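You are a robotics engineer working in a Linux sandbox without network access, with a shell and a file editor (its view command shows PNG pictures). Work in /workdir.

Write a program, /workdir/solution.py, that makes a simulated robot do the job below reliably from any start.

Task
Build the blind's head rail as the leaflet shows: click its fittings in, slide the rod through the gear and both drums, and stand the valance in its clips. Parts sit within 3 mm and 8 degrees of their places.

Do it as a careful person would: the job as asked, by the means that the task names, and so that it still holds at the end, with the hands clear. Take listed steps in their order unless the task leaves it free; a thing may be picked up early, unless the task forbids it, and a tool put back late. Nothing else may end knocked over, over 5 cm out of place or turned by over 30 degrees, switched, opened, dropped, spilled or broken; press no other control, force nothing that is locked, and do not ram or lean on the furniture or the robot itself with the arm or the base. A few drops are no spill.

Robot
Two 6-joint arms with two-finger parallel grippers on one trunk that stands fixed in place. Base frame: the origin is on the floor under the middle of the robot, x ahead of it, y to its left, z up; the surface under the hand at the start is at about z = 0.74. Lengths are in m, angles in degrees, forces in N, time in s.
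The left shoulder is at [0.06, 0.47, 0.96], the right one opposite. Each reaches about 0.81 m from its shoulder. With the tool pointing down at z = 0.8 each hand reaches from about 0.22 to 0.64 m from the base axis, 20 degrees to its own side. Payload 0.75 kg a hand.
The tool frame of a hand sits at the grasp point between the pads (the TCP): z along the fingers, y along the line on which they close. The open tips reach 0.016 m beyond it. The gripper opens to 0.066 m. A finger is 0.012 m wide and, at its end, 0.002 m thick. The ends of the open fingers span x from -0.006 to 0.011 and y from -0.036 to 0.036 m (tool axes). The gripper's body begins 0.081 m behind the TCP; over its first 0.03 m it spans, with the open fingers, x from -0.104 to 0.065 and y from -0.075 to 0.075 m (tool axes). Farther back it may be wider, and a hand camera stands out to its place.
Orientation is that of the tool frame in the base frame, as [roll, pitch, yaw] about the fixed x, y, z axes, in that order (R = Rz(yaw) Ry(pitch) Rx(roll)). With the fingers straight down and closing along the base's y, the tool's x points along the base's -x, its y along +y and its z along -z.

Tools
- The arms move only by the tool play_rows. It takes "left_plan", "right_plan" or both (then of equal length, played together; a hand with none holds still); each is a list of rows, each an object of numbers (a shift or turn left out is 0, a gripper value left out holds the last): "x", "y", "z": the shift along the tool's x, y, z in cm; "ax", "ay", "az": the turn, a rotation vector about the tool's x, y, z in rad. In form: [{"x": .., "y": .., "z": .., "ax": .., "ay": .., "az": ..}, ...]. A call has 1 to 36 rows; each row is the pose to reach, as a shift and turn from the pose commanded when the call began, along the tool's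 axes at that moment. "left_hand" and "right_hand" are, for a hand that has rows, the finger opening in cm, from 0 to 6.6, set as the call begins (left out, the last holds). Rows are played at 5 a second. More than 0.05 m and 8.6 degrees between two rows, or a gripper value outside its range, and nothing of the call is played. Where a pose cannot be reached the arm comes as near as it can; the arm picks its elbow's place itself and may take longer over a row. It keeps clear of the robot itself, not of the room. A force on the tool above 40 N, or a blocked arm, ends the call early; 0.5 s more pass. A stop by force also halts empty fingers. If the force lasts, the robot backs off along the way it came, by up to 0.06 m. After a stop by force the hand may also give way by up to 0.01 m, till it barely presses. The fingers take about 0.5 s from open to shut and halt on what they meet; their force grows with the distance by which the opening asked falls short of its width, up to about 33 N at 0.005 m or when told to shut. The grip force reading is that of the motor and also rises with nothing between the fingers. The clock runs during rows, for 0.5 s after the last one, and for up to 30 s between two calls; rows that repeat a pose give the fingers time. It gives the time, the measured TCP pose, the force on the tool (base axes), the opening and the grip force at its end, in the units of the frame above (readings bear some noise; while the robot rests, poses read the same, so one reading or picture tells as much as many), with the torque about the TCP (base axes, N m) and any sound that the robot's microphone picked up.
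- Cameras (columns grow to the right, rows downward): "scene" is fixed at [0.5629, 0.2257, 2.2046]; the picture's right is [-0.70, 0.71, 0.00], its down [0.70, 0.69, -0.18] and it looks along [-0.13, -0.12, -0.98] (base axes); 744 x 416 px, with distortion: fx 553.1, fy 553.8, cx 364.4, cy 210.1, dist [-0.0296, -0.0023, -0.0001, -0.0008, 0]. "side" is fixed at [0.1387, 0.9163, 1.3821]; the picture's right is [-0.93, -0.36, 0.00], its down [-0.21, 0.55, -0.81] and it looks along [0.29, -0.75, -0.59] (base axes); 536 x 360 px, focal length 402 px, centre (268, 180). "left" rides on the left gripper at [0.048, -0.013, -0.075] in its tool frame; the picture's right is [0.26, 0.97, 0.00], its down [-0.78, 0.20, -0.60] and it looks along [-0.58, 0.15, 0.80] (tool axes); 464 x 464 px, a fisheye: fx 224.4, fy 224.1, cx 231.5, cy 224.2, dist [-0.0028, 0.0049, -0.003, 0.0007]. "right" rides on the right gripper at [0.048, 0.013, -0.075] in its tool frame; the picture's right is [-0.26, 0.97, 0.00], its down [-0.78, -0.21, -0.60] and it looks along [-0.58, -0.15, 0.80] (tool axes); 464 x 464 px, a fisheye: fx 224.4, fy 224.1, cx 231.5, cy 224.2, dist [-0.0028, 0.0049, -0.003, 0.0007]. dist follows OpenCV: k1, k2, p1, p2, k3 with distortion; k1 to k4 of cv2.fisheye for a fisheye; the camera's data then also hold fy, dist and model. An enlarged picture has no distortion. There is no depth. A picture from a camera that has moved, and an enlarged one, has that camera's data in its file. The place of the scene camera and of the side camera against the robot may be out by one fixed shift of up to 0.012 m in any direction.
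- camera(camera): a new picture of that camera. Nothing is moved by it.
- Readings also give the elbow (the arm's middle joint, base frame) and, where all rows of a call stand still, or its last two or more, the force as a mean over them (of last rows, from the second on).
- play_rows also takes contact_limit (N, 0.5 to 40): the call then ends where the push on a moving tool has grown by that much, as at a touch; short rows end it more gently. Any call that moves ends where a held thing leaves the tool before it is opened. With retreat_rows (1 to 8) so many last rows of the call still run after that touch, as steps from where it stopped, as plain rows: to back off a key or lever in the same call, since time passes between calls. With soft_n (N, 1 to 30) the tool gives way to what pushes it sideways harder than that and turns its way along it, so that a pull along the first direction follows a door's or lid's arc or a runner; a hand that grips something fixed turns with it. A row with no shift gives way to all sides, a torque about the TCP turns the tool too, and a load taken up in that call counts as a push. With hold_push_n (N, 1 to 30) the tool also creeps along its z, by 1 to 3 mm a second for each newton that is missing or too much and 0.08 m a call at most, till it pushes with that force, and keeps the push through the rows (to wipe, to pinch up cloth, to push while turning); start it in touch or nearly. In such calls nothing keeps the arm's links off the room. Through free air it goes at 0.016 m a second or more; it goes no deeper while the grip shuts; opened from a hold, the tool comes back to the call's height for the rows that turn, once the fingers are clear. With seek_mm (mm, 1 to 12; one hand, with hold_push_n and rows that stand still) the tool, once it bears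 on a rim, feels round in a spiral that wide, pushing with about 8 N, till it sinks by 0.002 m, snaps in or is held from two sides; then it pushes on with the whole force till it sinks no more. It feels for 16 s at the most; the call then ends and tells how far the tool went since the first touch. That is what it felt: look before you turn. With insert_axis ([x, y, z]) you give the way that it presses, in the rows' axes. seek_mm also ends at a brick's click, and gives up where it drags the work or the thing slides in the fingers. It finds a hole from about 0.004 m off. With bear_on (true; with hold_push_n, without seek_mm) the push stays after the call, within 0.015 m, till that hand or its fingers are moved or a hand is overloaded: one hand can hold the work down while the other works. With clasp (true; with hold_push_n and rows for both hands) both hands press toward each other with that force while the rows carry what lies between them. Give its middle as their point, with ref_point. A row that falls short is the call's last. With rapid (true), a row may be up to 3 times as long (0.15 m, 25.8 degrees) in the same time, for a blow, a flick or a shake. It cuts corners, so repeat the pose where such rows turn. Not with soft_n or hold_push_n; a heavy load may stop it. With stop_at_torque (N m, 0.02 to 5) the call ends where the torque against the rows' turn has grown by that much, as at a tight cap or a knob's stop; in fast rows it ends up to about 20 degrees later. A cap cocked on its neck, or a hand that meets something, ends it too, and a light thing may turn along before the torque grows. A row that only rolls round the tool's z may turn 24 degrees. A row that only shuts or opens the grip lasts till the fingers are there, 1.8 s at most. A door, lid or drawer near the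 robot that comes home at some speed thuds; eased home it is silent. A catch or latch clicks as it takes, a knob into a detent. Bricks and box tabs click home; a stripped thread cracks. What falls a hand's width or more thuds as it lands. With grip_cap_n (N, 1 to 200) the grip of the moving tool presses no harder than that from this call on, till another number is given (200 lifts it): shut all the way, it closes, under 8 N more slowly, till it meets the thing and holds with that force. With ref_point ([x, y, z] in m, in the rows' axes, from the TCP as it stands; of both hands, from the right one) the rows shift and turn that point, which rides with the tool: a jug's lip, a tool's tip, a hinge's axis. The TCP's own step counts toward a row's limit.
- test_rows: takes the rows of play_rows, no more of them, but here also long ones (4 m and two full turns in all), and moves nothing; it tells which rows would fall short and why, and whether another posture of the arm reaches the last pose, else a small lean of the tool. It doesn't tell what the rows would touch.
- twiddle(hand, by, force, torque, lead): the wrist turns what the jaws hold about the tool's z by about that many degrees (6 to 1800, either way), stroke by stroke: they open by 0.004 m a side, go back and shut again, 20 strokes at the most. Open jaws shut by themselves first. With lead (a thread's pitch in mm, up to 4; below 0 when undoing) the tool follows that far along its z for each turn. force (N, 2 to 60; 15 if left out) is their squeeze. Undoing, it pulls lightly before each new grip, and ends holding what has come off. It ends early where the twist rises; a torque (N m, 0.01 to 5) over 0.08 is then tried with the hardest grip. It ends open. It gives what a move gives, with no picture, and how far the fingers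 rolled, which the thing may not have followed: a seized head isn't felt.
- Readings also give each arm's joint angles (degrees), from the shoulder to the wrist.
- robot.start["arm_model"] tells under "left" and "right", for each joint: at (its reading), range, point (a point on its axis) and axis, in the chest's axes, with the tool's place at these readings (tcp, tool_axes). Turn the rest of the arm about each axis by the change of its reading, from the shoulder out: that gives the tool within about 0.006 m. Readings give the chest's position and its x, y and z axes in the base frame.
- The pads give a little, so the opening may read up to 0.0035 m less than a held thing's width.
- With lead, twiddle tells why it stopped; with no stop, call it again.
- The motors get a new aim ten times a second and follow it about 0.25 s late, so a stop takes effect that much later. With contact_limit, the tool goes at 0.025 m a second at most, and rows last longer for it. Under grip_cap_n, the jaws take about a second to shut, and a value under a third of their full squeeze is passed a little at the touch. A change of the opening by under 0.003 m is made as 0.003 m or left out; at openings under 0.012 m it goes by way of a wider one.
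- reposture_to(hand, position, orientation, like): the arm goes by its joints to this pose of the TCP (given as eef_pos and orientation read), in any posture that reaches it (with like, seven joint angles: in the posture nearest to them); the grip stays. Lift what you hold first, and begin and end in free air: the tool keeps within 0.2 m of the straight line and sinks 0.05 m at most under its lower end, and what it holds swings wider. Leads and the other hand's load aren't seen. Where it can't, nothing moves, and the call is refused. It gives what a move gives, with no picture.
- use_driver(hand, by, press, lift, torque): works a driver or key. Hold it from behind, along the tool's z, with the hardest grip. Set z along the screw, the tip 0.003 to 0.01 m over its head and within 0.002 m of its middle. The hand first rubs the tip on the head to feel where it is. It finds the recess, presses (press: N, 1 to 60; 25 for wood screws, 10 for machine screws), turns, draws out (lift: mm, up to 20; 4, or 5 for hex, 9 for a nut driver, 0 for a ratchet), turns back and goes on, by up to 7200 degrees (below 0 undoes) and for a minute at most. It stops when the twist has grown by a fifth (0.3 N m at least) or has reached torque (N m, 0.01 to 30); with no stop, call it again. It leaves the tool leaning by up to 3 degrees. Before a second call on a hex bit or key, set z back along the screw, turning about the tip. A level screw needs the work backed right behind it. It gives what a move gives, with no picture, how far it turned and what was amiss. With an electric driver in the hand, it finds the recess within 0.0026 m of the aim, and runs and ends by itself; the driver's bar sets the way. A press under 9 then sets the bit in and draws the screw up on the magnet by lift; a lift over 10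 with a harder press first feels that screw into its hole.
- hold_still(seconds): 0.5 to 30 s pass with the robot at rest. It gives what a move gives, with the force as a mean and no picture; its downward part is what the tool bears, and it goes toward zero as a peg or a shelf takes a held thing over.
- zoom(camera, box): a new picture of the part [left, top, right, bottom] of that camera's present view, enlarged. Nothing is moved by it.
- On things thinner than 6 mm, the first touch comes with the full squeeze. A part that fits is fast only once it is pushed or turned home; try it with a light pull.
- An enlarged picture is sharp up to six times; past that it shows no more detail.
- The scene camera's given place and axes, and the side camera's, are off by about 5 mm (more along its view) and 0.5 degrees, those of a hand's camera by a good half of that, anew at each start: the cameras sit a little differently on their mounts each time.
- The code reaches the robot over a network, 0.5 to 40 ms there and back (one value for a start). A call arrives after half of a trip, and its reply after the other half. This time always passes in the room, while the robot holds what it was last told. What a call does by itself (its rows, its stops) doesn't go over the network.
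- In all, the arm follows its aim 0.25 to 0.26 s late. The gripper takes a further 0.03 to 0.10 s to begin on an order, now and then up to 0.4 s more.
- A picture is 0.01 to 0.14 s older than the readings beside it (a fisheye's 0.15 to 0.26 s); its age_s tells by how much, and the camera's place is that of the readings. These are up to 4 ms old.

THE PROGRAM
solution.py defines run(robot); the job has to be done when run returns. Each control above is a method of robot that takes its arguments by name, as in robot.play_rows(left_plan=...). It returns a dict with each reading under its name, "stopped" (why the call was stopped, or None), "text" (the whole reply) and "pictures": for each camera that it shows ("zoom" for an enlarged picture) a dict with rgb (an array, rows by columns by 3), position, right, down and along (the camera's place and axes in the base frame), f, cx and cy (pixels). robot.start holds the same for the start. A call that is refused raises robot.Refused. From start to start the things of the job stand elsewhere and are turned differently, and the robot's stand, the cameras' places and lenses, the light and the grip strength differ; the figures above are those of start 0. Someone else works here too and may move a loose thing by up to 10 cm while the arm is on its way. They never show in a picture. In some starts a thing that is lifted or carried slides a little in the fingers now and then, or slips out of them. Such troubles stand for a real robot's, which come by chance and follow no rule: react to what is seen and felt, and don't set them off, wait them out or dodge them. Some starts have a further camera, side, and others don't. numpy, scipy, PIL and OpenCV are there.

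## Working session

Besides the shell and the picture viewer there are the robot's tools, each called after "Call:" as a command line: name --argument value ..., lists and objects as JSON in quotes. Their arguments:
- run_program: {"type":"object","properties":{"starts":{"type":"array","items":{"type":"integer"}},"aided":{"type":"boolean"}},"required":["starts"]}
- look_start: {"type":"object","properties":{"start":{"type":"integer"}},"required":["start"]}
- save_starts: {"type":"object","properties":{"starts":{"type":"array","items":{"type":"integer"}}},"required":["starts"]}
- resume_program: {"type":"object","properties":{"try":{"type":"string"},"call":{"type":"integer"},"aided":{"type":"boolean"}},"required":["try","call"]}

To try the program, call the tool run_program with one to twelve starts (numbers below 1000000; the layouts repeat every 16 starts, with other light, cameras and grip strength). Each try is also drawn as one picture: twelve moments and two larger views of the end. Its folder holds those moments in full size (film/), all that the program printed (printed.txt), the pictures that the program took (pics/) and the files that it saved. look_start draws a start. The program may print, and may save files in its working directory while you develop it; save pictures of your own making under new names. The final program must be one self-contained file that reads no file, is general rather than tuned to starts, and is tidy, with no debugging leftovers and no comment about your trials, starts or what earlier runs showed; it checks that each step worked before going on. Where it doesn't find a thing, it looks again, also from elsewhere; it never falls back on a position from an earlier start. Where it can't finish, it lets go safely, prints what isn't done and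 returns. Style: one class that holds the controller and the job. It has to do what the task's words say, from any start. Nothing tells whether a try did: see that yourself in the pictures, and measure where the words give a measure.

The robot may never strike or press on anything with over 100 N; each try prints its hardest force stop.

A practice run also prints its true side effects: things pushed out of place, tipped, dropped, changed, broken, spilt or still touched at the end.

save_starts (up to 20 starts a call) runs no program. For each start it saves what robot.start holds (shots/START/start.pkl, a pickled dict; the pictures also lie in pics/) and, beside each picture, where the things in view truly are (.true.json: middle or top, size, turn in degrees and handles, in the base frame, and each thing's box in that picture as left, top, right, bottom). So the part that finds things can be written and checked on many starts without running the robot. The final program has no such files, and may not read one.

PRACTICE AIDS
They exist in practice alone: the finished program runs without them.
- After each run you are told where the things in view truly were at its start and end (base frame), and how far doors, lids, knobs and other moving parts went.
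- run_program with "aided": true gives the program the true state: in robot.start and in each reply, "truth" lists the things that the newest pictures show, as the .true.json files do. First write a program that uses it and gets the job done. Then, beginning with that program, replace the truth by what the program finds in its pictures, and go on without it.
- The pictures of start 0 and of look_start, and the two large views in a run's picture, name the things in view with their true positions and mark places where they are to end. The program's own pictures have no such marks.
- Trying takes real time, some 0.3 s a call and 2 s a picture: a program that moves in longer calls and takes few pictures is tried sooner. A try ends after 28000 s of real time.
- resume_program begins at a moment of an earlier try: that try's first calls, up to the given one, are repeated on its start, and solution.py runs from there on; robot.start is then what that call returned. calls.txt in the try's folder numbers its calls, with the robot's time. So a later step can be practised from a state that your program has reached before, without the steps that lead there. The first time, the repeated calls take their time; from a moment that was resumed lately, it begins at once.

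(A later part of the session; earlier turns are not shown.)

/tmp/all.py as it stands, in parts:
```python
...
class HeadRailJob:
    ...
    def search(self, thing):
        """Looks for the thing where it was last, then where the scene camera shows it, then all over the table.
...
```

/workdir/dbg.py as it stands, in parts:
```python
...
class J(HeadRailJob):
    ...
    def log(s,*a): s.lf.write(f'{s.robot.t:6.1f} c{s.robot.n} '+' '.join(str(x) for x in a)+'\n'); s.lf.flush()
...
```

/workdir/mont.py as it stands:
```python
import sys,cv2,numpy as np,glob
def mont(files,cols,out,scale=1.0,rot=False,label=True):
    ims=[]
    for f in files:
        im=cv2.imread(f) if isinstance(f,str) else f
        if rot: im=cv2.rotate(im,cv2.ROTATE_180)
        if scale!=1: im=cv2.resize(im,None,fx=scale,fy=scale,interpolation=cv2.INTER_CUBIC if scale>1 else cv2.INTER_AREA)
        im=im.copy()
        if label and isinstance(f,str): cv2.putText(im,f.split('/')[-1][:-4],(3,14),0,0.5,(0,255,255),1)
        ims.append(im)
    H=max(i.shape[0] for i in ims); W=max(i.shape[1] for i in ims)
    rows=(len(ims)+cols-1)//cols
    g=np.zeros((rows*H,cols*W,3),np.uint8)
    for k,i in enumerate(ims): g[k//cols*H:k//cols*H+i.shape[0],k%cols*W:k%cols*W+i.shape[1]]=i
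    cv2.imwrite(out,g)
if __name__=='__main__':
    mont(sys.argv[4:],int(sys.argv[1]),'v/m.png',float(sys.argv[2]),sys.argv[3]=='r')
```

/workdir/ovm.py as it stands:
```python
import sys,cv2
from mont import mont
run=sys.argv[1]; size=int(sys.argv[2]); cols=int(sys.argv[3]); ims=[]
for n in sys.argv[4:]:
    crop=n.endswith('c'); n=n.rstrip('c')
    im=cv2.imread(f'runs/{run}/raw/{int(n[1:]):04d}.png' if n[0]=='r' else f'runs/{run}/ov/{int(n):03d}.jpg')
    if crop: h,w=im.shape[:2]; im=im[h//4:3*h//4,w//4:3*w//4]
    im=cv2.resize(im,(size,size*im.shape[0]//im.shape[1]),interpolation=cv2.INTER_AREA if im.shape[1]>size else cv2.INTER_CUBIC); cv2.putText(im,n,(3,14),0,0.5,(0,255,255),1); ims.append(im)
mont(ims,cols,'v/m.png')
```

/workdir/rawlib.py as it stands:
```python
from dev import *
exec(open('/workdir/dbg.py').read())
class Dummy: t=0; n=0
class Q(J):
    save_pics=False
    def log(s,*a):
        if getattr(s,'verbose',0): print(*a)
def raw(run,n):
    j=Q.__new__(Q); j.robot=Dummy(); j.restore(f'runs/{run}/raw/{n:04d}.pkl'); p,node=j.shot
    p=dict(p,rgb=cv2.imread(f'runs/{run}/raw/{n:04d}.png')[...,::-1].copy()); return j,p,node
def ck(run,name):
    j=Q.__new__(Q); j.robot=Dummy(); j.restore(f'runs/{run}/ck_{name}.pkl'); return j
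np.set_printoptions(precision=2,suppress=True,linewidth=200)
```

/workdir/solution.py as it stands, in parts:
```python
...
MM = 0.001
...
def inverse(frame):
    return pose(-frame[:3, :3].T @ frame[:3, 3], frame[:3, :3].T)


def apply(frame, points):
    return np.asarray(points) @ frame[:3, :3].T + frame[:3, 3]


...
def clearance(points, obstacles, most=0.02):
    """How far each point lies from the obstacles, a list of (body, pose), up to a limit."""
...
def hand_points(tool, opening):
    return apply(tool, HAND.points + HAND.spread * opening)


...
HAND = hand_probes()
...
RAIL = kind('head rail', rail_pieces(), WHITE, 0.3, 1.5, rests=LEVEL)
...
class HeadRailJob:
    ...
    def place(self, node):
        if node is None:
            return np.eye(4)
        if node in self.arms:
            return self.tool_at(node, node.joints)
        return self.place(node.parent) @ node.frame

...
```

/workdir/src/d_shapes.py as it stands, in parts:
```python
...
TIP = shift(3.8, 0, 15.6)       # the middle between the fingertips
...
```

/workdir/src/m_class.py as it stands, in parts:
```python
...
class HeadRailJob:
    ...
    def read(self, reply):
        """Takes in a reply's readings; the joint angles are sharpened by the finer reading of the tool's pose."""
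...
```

View /workdir/v/m.png

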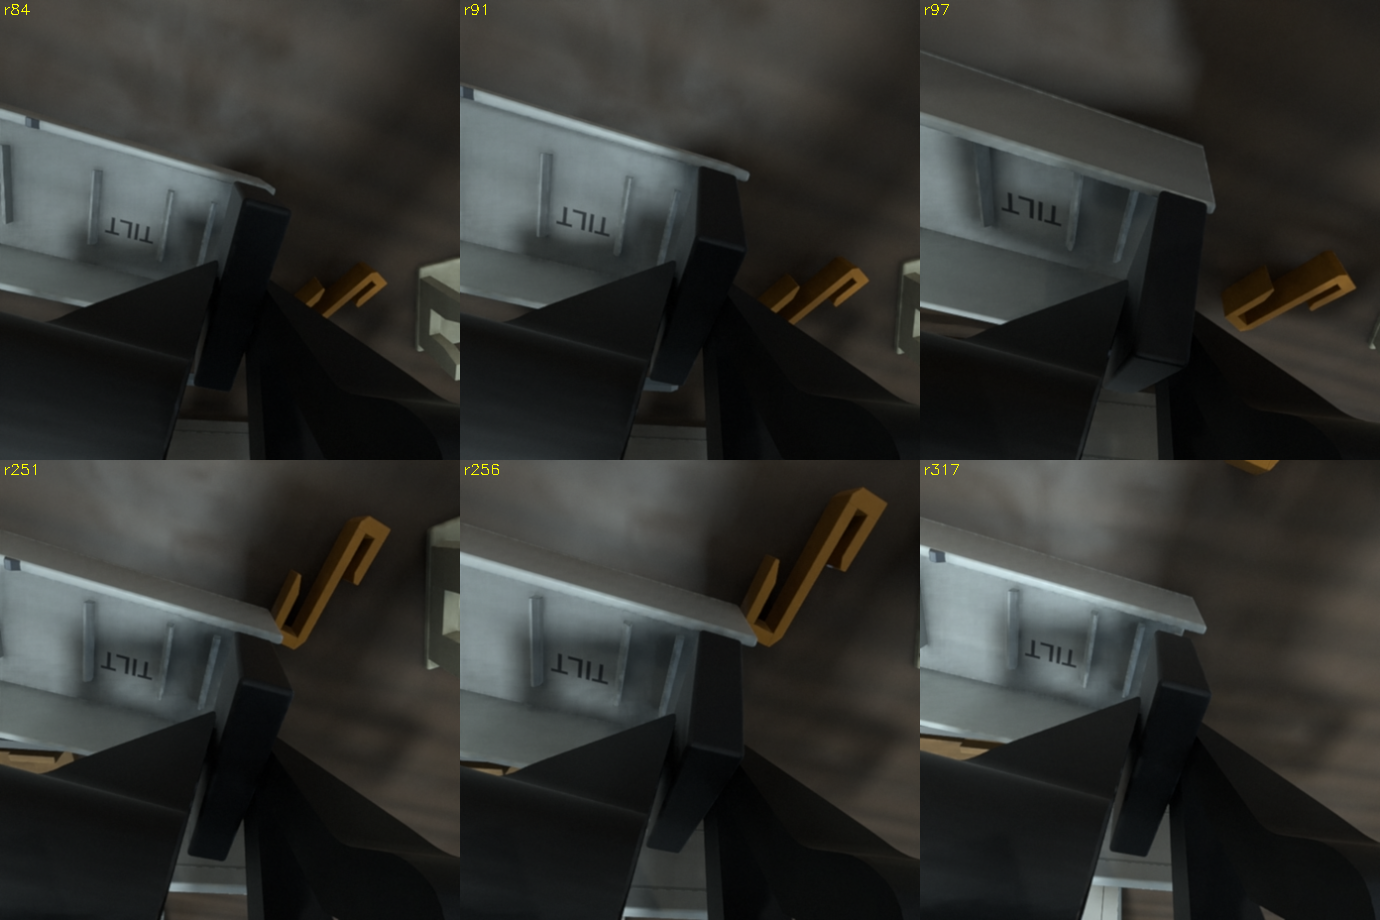

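```bash
cd /workdir && cat i3.py; for s in 92 95 60 66 71 76; do echo == $s; grep -E "INSERT|offset|TROUBLE|seated|SHIFT" runs/034_start$s/log.txt | awk '{ if ($0!=p) print; p=$0 }' | cut -c1-90 | sed -E 's/^ *[0-9.]+ //' | tr '\n' '|' | sed -E 's/ +/ /g; s/offset //g' | cut -c1-2500; echo; done
```

```text
import glob,re,numpy as np,collections
rows=collections.defaultdict(list)
for f in sorted(glob.glob('runs/0[23]*/log.txt')):
    if int(f[5:8])<24: continue
    L=open(f).read().splitlines()
    for i,l in enumerate(L):
        m=re.search(r'INSERT (\w+) on (\w+) release\d+ z \[(.*)\]',l)
        if m:
            z=np.array(m[3].split(),float)/10; lean=np.degrees(np.arccos(-z[2]/np.linalg.norm(z)))
            ok=None;n=0;nb=0
            for k in L[i+1:]:
                if 'seated' in k: ok=True;break
                if 'TROUBLE' in k: ok=k.split('TROUBLE')[1];break
                n+=' sink ' in k; nb+=' bear ' in k
            rows[m[1],m[2]].append((lean,ok,n,nb,f[5:16],z))
for key,R in rows.items():
    print(key,len(R))
    for lo,hi in((0,20),(20,35),(35,45),(45,55),(55,62),(62,90)):
        r=[x for x in R if lo<=x[0]<hi]
        if r: print('   ',lo,hi,len(r),'ok',sum(x[1] is True for x in r),'sinks',round(np.mean([x[2] for x in r]),1),'bears',round(np.mean([x[3] for x in r]),1),collections.Counter(str(x[1])[:40] for x in r if x[1] is not True).most_common(3))
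== 92
c55 SHIFT plat [-0.1 2.3 -0. 0. -0. 0.1]|c83 INSERT plat on rail release26 z [-1.1 -0. -9.9]|c88 [ 0.3 1.9 35.9] [ 0.2 -0. 0.1]|c89 [ 0.4 2.1 35.7] [ 0.7 -0.2 0.2]|c95 [-0.5 -1.3 35.7] [-0.1 0.1 0.1]|c96 [-0.4 0.1 29. ] [-0. 0.2 0.1]|c99 [ 0. -0.3 -1. ] [-0.2 -0.1 -0.1]|c105 [ 0.3 -0.3 -1.9] [-0.2 -0.2 0. ]|c105 TROUBLE it does not click this way up|c164 INSERT plat on rail release26 z [ 0.2 0.1 -10. ]|c169 [-0.2 -0.1 36.6] [0.3 0.1 0.2]|c170 [ 0.2 -0.9 31.1] [0.1 0.1 0. ]|c176 [-0.1 -0.7 -1. ] [0.2 0.5 0.1]|c182 [ 0.6 -0.2 -1.1] [0.6 0.3 0.2]|c182 TROUBLE it does not click this way up|c246 INSERT plat on rail release26 z [ 1.5 0.1 -9.9]|c251 [-0.6 -1.7 30.2] [-0.3 0.2 -0.2]|c254 [ 0. -0.5 0.3] [ 0. -0. -0.1]|c261 seated True [-212.5 -0.1 3.4] [-0.6 0.2 -0.3]|c288 SHIFT plat held [-0.1 -0.5 -0.2 0.3 0.7 0.1]|c291 SHIFT plat held [ 0.1 0.2 -1. 0.4 -0.6 0. ]|c302 INSERT plat on rail release26 z [ 1.1 -0. -9.9]|c310 [ 0.7 -0.9 29.8] [ 0.1 -0.5 -0.2]|c315 [-0.5 0.1 1.5] [ 0.2 -0.1 -0.1]|c320 seated True [212.5 -0.4 3.4] [ 0.7 0.5 -0.1]|

== 95
c76 INSERT plat on rail release26 z [-1.2 -0. -9.9]|c81 [-0.5 -1.2 31.5] [-0. 0.1 -0.1]|c84 [-0.1 -2.6 -1.1] [-0.6 0.1 -0.2]|c90 [ 0.2 -1.7 -1.1] [-0.2 -0.1 0. ]|c90 TROUBLE it does not click this way up|c137 SHIFT plat held [ 2.6 -0.3 4. 0.3 -2.8 -0.2]|c157 INSERT plat on rail release26 z [ 0.3 -0. -10. ]|c165 [ 0.3 1.6 34.8] [ 0.2 -0.4 0.3]|c166 [ 0.9 2.6 34.5] [ 0.6 -0.1 0.2]|c172 [ 0.4 -0.3 35.5] [ 0.4 -0. 0.2]|c173 [ 0.4 1.5 32.9] [ 0.4 -0. 0. ]|c175 SHIFT plat held [ 4.6 0. -3.4 -0. 16.6 0.4]|c179 [ 1.7 8.3 16. ] [ 2. -0.7 -0. ]|c185 [ 1.9 6.9 13.9] [ 2.1 -0.3 -0.1]|c189 [ 2.7 5.5 13.3] [ 1.6 -0.5 -0.1]|c192 [ 0.5 4.7 12.3] [ 1.5 -0.3 -0.2]|c195 [ 1.4 4.1 11.6] [ 1.4 -0.7 -0.2]|c201 [ 2. 5.6 11.4] [ 1.6 -0.5 -0.2]|c201 TROUBLE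 the end plate does not go in|c231 INSERT plat on rail release26 z [ 0.3 -0. -10. ]|c233 SHIFT plat held [-0.4 0.1 4.6 -0.2 -0.7 -0.1]|c239 [-0.4 -1.3 31.2] [-0.1 -0.4 -0.2]|c245 [-0. 0.2 3.7] [ 0.1 -0.5 0.2]|c251 [0.1 0.3 3.6] [ 0.6 -0.5 0.1]|c253 SHIFT plat held [-0.3 0.1 5.5 0. 0.6 -0.1]|c255 [ 0.7 0.1 -0.7] [-0.1 -0.3 -0.3]|c261 [ 0.9 -0.4 -2.7] [ 0.2 -0.5 -0.2]|c261 TROUBLE it does not click this way up|c290 SHIFT plat held [-0.7 -0.1 0.9 0.1 4.3 0.1]|c309 SHIFT plat held [-2.3 -0.3 2. 0.7 -2.4 0.1]|c327 INSERT plat on rail release26 z [ 0.3 -0. -10. ]|c335 [-0.7 -1.7 29. ] [-0.3 0. -0.1]|c339 [0.4 0.5 0.3] [0.1 0. 0.1]|c344 seated True [-212.2 0.1 4.2] [ -0.2 -1.8 179.7]|c368 SHIFT plat held [ 1.8 0.2 1.1 -0.2 -5.1 0.1]|c382 INSERT plat on rail release26 z [ -0. -0. -10.]|c391 [ 0.1 -0.4 30.2] [-0.2 0.2 -0. ]|c394 [ 0.9 -0.7 0.6] [ 0.1 0.1 -0.2]|c399 seated True [212.7 -0.1 4.3] [-1.3 0.6 -0.1]|

== 60
c80 INSERT plat on rail release26 z [-1.3 -0. -9.9]|c85 [ 0.5 -0.8 31.1] [-0.1 0. -0.2]|c88 [ 0.2 -0.6 -0.5] [ 0. 0.2 -0. ]|c94 [ 0. -0.4 -0.9] [0.2 0.1 0. ]|c94 TROUBLE it does not click this way up|c146 SHIFT plat held [ 0.6 0.1 -1.2 -0.3 3.5 -0. ]|c157 INSERT plat on rail release26 z [ 1.5 0.1 -9.9]|c165 [ 0.1 -0.4 30.9] [-0.4 -0.3 0. ]|c171 [-0.3 0.4 0.3] [-0.3 -0.2 0.3]|c176 seated True [-212.4 0. 3.5] [-0.5 -0.1 0.1]|c201 SHIFT plat held [-0.3 -0.4 0.1 -0. -0.7 0.4]|c218 INSERT plat on rail release26 z [ 1.1 -0.1 -9.9]|c223 [-1.2 1.6 35.3] [ 0.6 0.1 -0.2]|c224 [ 0.5 -0.3 29.2] [-0.3 -0.1 0.1]|c230 [-1.1 0.1 -0.2] [-0.1 0.2 0.1]|c235 seated True [212.2 0. 4.9] [-1.2 0.8 -0.7]|

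== 66
c61 SHIFT plat held [-0.1 0.4 1.8 0.4 3.5 0.2]|c64 SHIFT plat held [ 0.1 -0.2 -1.9 -0.1 -5. -0.1]|c76 INSERT plat on rail release26 z [ 0.2 0. -10. ]|c81 [ 0. -1.3 31.2] [-0.2 -0.2 -0. ]|c87 [-0.4 -1. 0.3] [-0.2 0.1 0.2]|c93 [-0.7 1.4 0.2] [0.4 0.2 0.1]|c93 TROUBLE it does not click this way up|c123 SHIFT plat held [-1.9 0.4 3.9 0.1 4.8 -0.1]|c151 INSERT plat on rail release26 z [ 0.3 0. -10. ]|c159 [ 0.1 2.8 35.5] [0.6 0.1 0.1]|c160 [ 0. 1.3 35.5] [ 0.5 0. -0.3]|c164 [ 0. 1.2 34.8] [ 0.2 0.3 -0.2]|c165 [ 0.5 -2.1 29.9] [-0.4 0.1 0.1]|c171 [0. 0.4 1.9] [ 0.3 0.4 -0.3]|c178 seated True [-212.5 0.7 2.8] [ 0.2 0.5 -0.2]|c192 SHIFT plat held [0.6 0.1 0.6 0.1 2.5 0.3]|c224 INSERT plat on rail release26 z [ 3.9 0. -9.2]|c229 [-1.4 -0.4 30.6] [0. 0.4 0.1]|c235 [-0.7 -0.5 0.6] [0.1 0.2 0. ]|c241 [-0.2 -0.2 0.3] [ 0.5 -0.1 -0.2]|c241 TROUBLE it does not click this way up|c271 SHIFT plat held [-0.3 0.3 1.6 -0.2 -1. -0. ]|c297 INSERT plat on rail release26 z [ 4. -0. -9.2]|c302 [ 0.8 1. 35.6] [ 0.2 -0.2 0.1]|c303 [-1.6 -1.3 26.9] [-0.4 0.4 -0.1]|c306 [0.3 0.6 1.9] [ 0.1 -0.2 -0.2]|c311 seated True [213.6 -0.1 3.3] [ 3.5 1.3 -179.8]|

== 71
c61 INSERT plat on rail release26 z [ 0.1 -0. -10. ]|c69 [ 0. -1.7 30.5] [-0.4 0.2 0.2]|c75 [-0. 0.2 0.7] [-0.1 0.4 -0.4]|c80 seated True [-212.4 0. 4.6] [ 1.1 0.1 -0.7]|c113 INSERT plat on rail release26 z [ 1.2 -0. -9.9]|c121 [ 1. 0.9 36.8] [ 0.2 -0.5 -0. ]|c122 [ 2.2 1.3 36.8] [ 0.6 -0.4 -0.2]|c128 [-0.8 0. 31. ] [-0.5 0. 0.1]|c134 [0.2 0.2 0.5] [-0.1 0. -0. ]|c140 [-0.2 0.1 -0.5] [-0.1 -0.2 -0.2]|c140 TROUBLE it does not click this way up|c170 SHIFT plat held [ 2.4 0.1 -1. 0. -9.4 -0.5]|c188 TROUBLE the fingers missed the end plate|c210 TROUBLE the fingers missed the end plate|c249 TROUBLE the fingers missed the end plate|c291 SHIFT plat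 held [ 0.7 0.1 -1.5 -0.3 4.8 -0.1]|c303 INSERT plat on rail release26 z [ 1.1 -0.3 -9.9]|c312 [-1.1 -0.9 30.6] [ 0. 0.1 -0.2]|c315 [0.5 0.7 1.3] [ 0.2 -0. -0.2]|c320 seated True [212.9 -0.1 3.6] [ 0.7 0.2 -0.3]|

== 76
c62 SHIFT plat held [-0.6 -0.5 0.1 -0. -0.3 0.1]|c80 INSERT plat on rail release26 z [-1.3 -0. -9.9]|c88 [-0.5 -0.6 34.7] [-0.2 -0.3 0. ]|c89 [-0.1 1.2 33.1] [-0.3 -0.3 -0. ]|c91 SHIFT plat held [ 5.8 0.1 -1. -0.3 18.3 0.2]|c95 [ 0.1 9.2 17.3] [ 2.1 -0.7 -0. ]|c97 SHIFT plat held [ 8.2 0.2 -12.1 -0.4 25.7 -0.1]|c101 [ 3.3 13.2 19.8] [ 3.3 -0.4 -0.3]|c103 SHIFT rail [ 9.7 -4.7 -0. -0. -0. -0.8]|c105 [ 3.3 11.2 18.5] [ 3.3 -0.5 -0.1]|c107 SHIFT rail [ 9.6 -0.2 -0. -0. -0. -0.2]|c109 [ 1.7 12.4 17.4] [ 3. -0.4 -0.1]|c111 SHIFT plat held [-2.5 0.3 -8.6 0.1 31.6 1. ]|c111 SHIFT rail [ 6.1 -2.2 0. -0. 0. -1.5]|c116 TROUBLE the left arm was stopped: stopped in row 26 (left hand): the arm was b|c121 SHIFT plat held [ 0.2 -0.5 -6.7 0. 17.7 -1.1]|c152 SHIFT plat [11.5 -3.7 1. -0.7 -1.5 0.2]|c157 TROUBLE the fingers missed the end plate|c170 TROUBLE the fingers missed the end plate|c246 INSERT plat on rail release26 z [ 0.2 -0.1 -10. ]|c254 [ 0.5 -0.2 34.5] [-0. 0.2 -0.4]|c256 SHIFT plat held [ 4.2 0. -1.7 0. 19.1 0.4]|c259 [ 0.3 10.8 20.6] [ 2.7 -0.1 -0.3]|c265 [ 1.1 10.8 18.9] [ 2.6 0.2 -0.3]|c269 [ 1.5 10. 17.9] [ 2.5 0.1 -0.2]|c275 [-0.3 9.4 17.1] [ 2.4 0. -0.4]|c279 [ 0.5 7. 16.3] [ 2. 0. -0.2]|c284 [ 0.4 9.1 15.9] [ 2. 0.3 -0.1]|c284 TROUBLE the end plate does not go in|c312 INSERT plat on rail release26 z [ 0.2 -0. -10. ]|c318 [-0.3 -0.6 31.2] [-0.4 0.2 -0.4]|c324 [ 0.3 -1.4 0.5] [-0.2 0.1 -0.2]|c331 seated True [-212.4 0.2 3.1] [ 0.2 0.5 179.4]|c338 INSERT plat on rail release20 z [ 6.9 -1.2 -7.2]|c344 [-0.8 -0.5 30.9] [-0.2 -0.2 0.2]|c347 [-0.5 -0.1 0.7] [-0.2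 -0.1 -0. ]|c353 [-1.1 -1.1 1.2] [-0.3 0.4 -0.8]|c353 TROUBLE it does not click this way up|c382 INSERT plat on rail release26 z [ 6.1 -1. -7.9]|c384 SHIFT plat held [ 0.9 -0.1 3.2 0.4 3. -0.6]|c388 [ 0.8 0.6 30.7] [ 0. -0.1 -0.1]|c391 [ 0. -0.1 0.2] [-0.4 0.1 -0.1]|c396 seated True [212.4 0.5 2.3] [-0.2 0.8 0.2]|
```

```bash
cd /workdir && cat > i4.py <<'E'
import glob,re,numpy as np,collections
G={'gear':(37,4.5),'lock':(37,4.5),'crad':(37,4.5),'plat':(37,4.5),'clip':(38,13),'vala':(38,17)}
rows=collections.defaultdict(list); rows2=collections.defaultdict(list)
for f in sorted(glob.glob('runs/03*/log.txt')):
    L=open(f).read().splitlines()
    for i,l in enumerate(L):
        m=re.search(r'INSERT (\w+) on (\w+) ',l)
        if m and m[1] in G:
            g=G[m[1]] if m[2]=='rail' else (34,8); stage=0; prev=None
            for j,k in enumerate(L[i+1:]):
                if 'seated' in k or 'TROUBLE' in k: break
                o=re.search(r'c(\d+) +offset \[([^\]]*)\]',k)
                if o and ' sink ' in L[i+j]:
                    z=float(o[2].split()[2])
                    if stage==0:
                        rows[m[1],m[2]].append(z-g[0]+6)
                        if z<g[0]-2.5: stage=1
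                        elif f[5:8]=='034': break
                    else: rows2[m[1],m[2]].append(z-g[1])
for k,v in rows.items(): print(k,len(v),np.histogram(v,[-9,-1,0,1,1.5,2,2.5,3,3.5,4,5,6,9,30])[0])
print()
for k,v in rows2.items(): print(k,len(v),np.histogram(v,[-30,-2,0,2,3,4,5,6,8,12,40])[0])
E
python3 i4.py
```

```text
('gear', 'rail') 24 [ 0 10 12  2  0  0  0  0  0  0  0  0  0]
('lock', 'rail') 24 [7 4 9 3 1 0 0 0 0 0 0 0 0]
('crad', 'rail') 56 [ 6 14 17  6  2  0  0  3  1  3  3  1  0]
('plat', 'rail') 160 [13 33 27  7  4  4  1  0 13 28 25  5  0]
('clip', 'boar') 26 [ 9 11  4  1  0  1  0  0  0  0  0  0  0]
('clip', 'rail') 109 [16 26 38 13  7  2  5  2  0  0  0  0  0]
('vala', 'rail') 48 [24 16  7  0  0  1  0  0  0  0  0  0  0]

('gear', 'rail') 24 [24  0  0  0  0  0  0  0  0  0]
('lock', 'rail') 27 [25  2  0  0  0  0  0  0  0  0]
('crad', 'rail') 48 [42  4  2  0  0  0  0  0  0  0]
('plat', 'rail') 100 [88  4  2  0  0  0  0  0  6  0]
('clip', 'boar') 27 [26  0  0  1  0  0  0  0  0  0]
('clip', 'rail') 117 [117   0   0   0   0   0   0   0   0   0]
('vala', 'rail') 48 [48  0  0  0  0  0  0  0  0  0]
```

```bash
cd /workdir && cat > hb.py <<'E'
from rawlib import *
import solution as S
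j,p,node=raw('034_start71',180)
arm=j.arms[0]; tool=j.target
print(tool)
rail=j.place(j.rail)
pts=hand_points(tool,0.066); n=len(pts)
c=clearance(pts,[(RAIL.body,rail)])
k=np.argsort(c)[:6]
print(HAND.points[k]/MM, c[k]/MM, apply(inverse(rail),pts[k])/MM)
sel=HAND.points[:,0]<-0.04
print(np.hstack([HAND.points[sel]/MM,apply(inverse(rail),pts[sel])/MM,c[sel,None]/MM]))
E
python3 hb.py
```

```text
[[-1.  0.  0.  0.]
 [ 0.  1.  0.  0.]
 [ 0.  0. -1.  0.]
 [ 0.  0.  0.  1.]]
[[-2.   0.8 15.7]
 [-2.  -0.8 15.7]
 [ 0.9  0.8 15.7]
 [ 0.9 -0.8 15.7]
 [ 3.8  0.8 15.7]
 [ 3.8 -0.8 15.7]] [20. 20. 20. 20. 20. 20.] [[ 249.7 -402.3 -756.3]
 [ 317.2 -398.6 -756.3]
 [ 249.8 -405.2 -756.3]
 [ 317.3 -401.5 -756.3]
 [ 250.  -408.  -756.3]
 [ 317.5 -404.4 -756.3]]
[[-104.   -21.   -94.   298.9 -297.6 -646.5   20. ]
 [-104.   -21.  -125.   298.9 -297.6 -615.5   20. ]
 [-104.     0.   -94.   277.9 -298.7 -646.5   20. ]
 [-104.     0.  -125.   277.9 -298.8 -615.5   20. ]
 [-104.    21.   -94.   256.9 -299.9 -646.5   20. ]
 [-104.    21.  -125.   256.9 -299.9 -615.5   20. ]
 [ -85.   -21.   -94.   299.9 -316.5 -646.5   20. ]
 [ -85.   -21.  -125.   299.9 -316.6 -615.5   20. ]
 [ -85.     0.   -94.   278.9 -317.7 -646.5   20. ]
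 [ -85.     0.  -125.   279.  -317.7 -615.5   20. ]
 [ -85.    21.   -94.   258.  -318.8 -646.5   20. ]
 [ -85.    21.  -125.   258.  -318.9 -615.5   20. ]
 [ -66.   -21.   -94.   300.9 -335.5 -646.5   20. ]
 [ -66.   -21.  -125.   301.  -335.6 -615.5   20. ]
 [ -66.     0.   -94.   280.  -336.7 -646.5   20. ]
 [ -66.     0.  -125.   280.  -336.7 -615.5   20. ]
 [ -66.    21.   -94.   259.  -337.8 -646.5   20. ]
 [ -66.    21.  -125.   259.  -337.8 -615.5   20. ]
 [ -47.   -21.   -94.   302.  -354.5 -646.6   20. ]
 [ -47.   -21.  -125.   302.  -354.5 -615.6   20. ]
 [ -47.     0.   -94.   281.  -355.6 -646.6   20. ]
 [ -47.     0.  -125.   281.  -355.7 -615.6   20. ]
 [ -47.    21.   -94.   260.  -356.8 -646.6   20. ]
 [ -47.    21.  -125.   260.  -356.8 -615.6   20. ]]
```

```bash
cd /workdir && cat > hb.py <<'E'
from rawlib import *
j,p,node=raw('034_start71',180)
arm=j.arms[0]; tool=j.place(arm).copy()
tool[2,3]+=0.7455-0.0024-(tool@TIP)[2,3]
rail=j.place(j.rail)
pts=hand_points(tool,0.066); n=len(pts)
c=clearance(pts,[(RAIL.body,rail)])
sel=HAND.points[:,0]<-0.04
print(np.hstack([HAND.points[sel]/MM,apply(inverse(rail),pts[sel])/MM,c[sel,None]/MM]))
E
python3 hb.py; grep -A3 -E "^--- 18[1-5] " runs/034_start71/calls.log | grep -v "^--$" | head -30; python3 ovm.py 034_start71 500 2 r180 r203 r241 r222
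```

```text
[[-104.    -21.    -94.    160.06   33.27   25.59    4.77]
 [-104.    -21.   -125.    141.85   29.31   50.36   10.56]
 [-104.      0.    -94.    164.66   12.78   25.7    13.32]
 [-104.      0.   -125.    146.45    8.82   50.47   17.28]
 [-104.     21.    -94.    169.26   -7.71   25.81   18.31]
 [-104.     21.   -125.    151.04  -11.67   50.58   14.43]
 [ -85.    -21.    -94.    174.86   36.65   37.02    8.15]
 [ -85.    -21.   -125.    156.64   32.69   61.78   20.  ]
 [ -85.      0.    -94.    179.46   16.16   37.13    9.94]
 [ -85.      0.   -125.    161.24   12.2    61.89   20.  ]
 [ -85.     21.    -94.    184.06   -4.33   37.23   20.  ]
 [ -85.     21.   -125.    165.84   -8.29   62.     19.5 ]
 [ -66.    -21.    -94.    189.66   40.03   48.44   11.53]
 [ -66.    -21.   -125.    171.44   36.07   73.21   20.  ]
 [ -66.      0.    -94.    194.26   19.54   48.55    8.75]
 [ -66.      0.   -125.    176.04   15.58   73.32   20.  ]
 [ -66.     21.    -94.    198.86   -0.95   48.66   20.  ]
 [ -66.     21.   -125.    180.64   -4.91   73.43   20.  ]
 [ -47.    -21.    -94.    204.46   43.41   59.87   20.  ]
 [ -47.    -21.   -125.    186.24   39.46   84.64   20.  ]
 [ -47.      0.    -94.    209.06   22.92   59.98   20.  ]
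 [ -47.      0.   -125.    190.84   18.97   84.75   20.  ]
 [ -47.     21.    -94.    213.66    2.43   60.09   20.  ]
 [ -47.     21.   -125.    195.44   -1.52   84.85   20.  ]]
--- 181 play_rows
time: 418.3
left_eef_pos: [0.4483, -0.0374, 0.7669]
left_orientation: [-176.8, -36.7, -84.6]
--- 182 play_rows
time: 419.4
left_eef_pos: [0.4485, -0.0373, 0.7652]
left_orientation: [-176.8, -36.8, -84.4]
--- 183 play_rows
time: 420.6
left_eef_pos: [0.4502, -0.0392, 0.766]
left_orientation: [-176.6, -37.2, -84.2]
--- 184 play_rows
time: 421.7
left_eef_pos: [0.4504, -0.0395, 0.7661]
left_orientation: [-176.7, -37.3, -84.2]
--- 185 play_rows
time: 423.2
left_eef_pos: [0.4566, -0.0417, 0.7684]
left_orientation: [-175.1, -38.1, -85.1]
```

```bash
cd /workdir && ls runs/034_start71/film; ls start0/pics
```

```text
00_0s.png
01_34s.png
02_77s.png
03_104s.png
04_136s.png
05_174s.png
06_252s.png
07_315s.png
08_383s.png
09_476s.png
10_658s.png
11_750s.png
000_left.json
000_left.png
000_right.json
000_right.png
000_scene.json
000_scene.png
000_side.json
000_side.png
```

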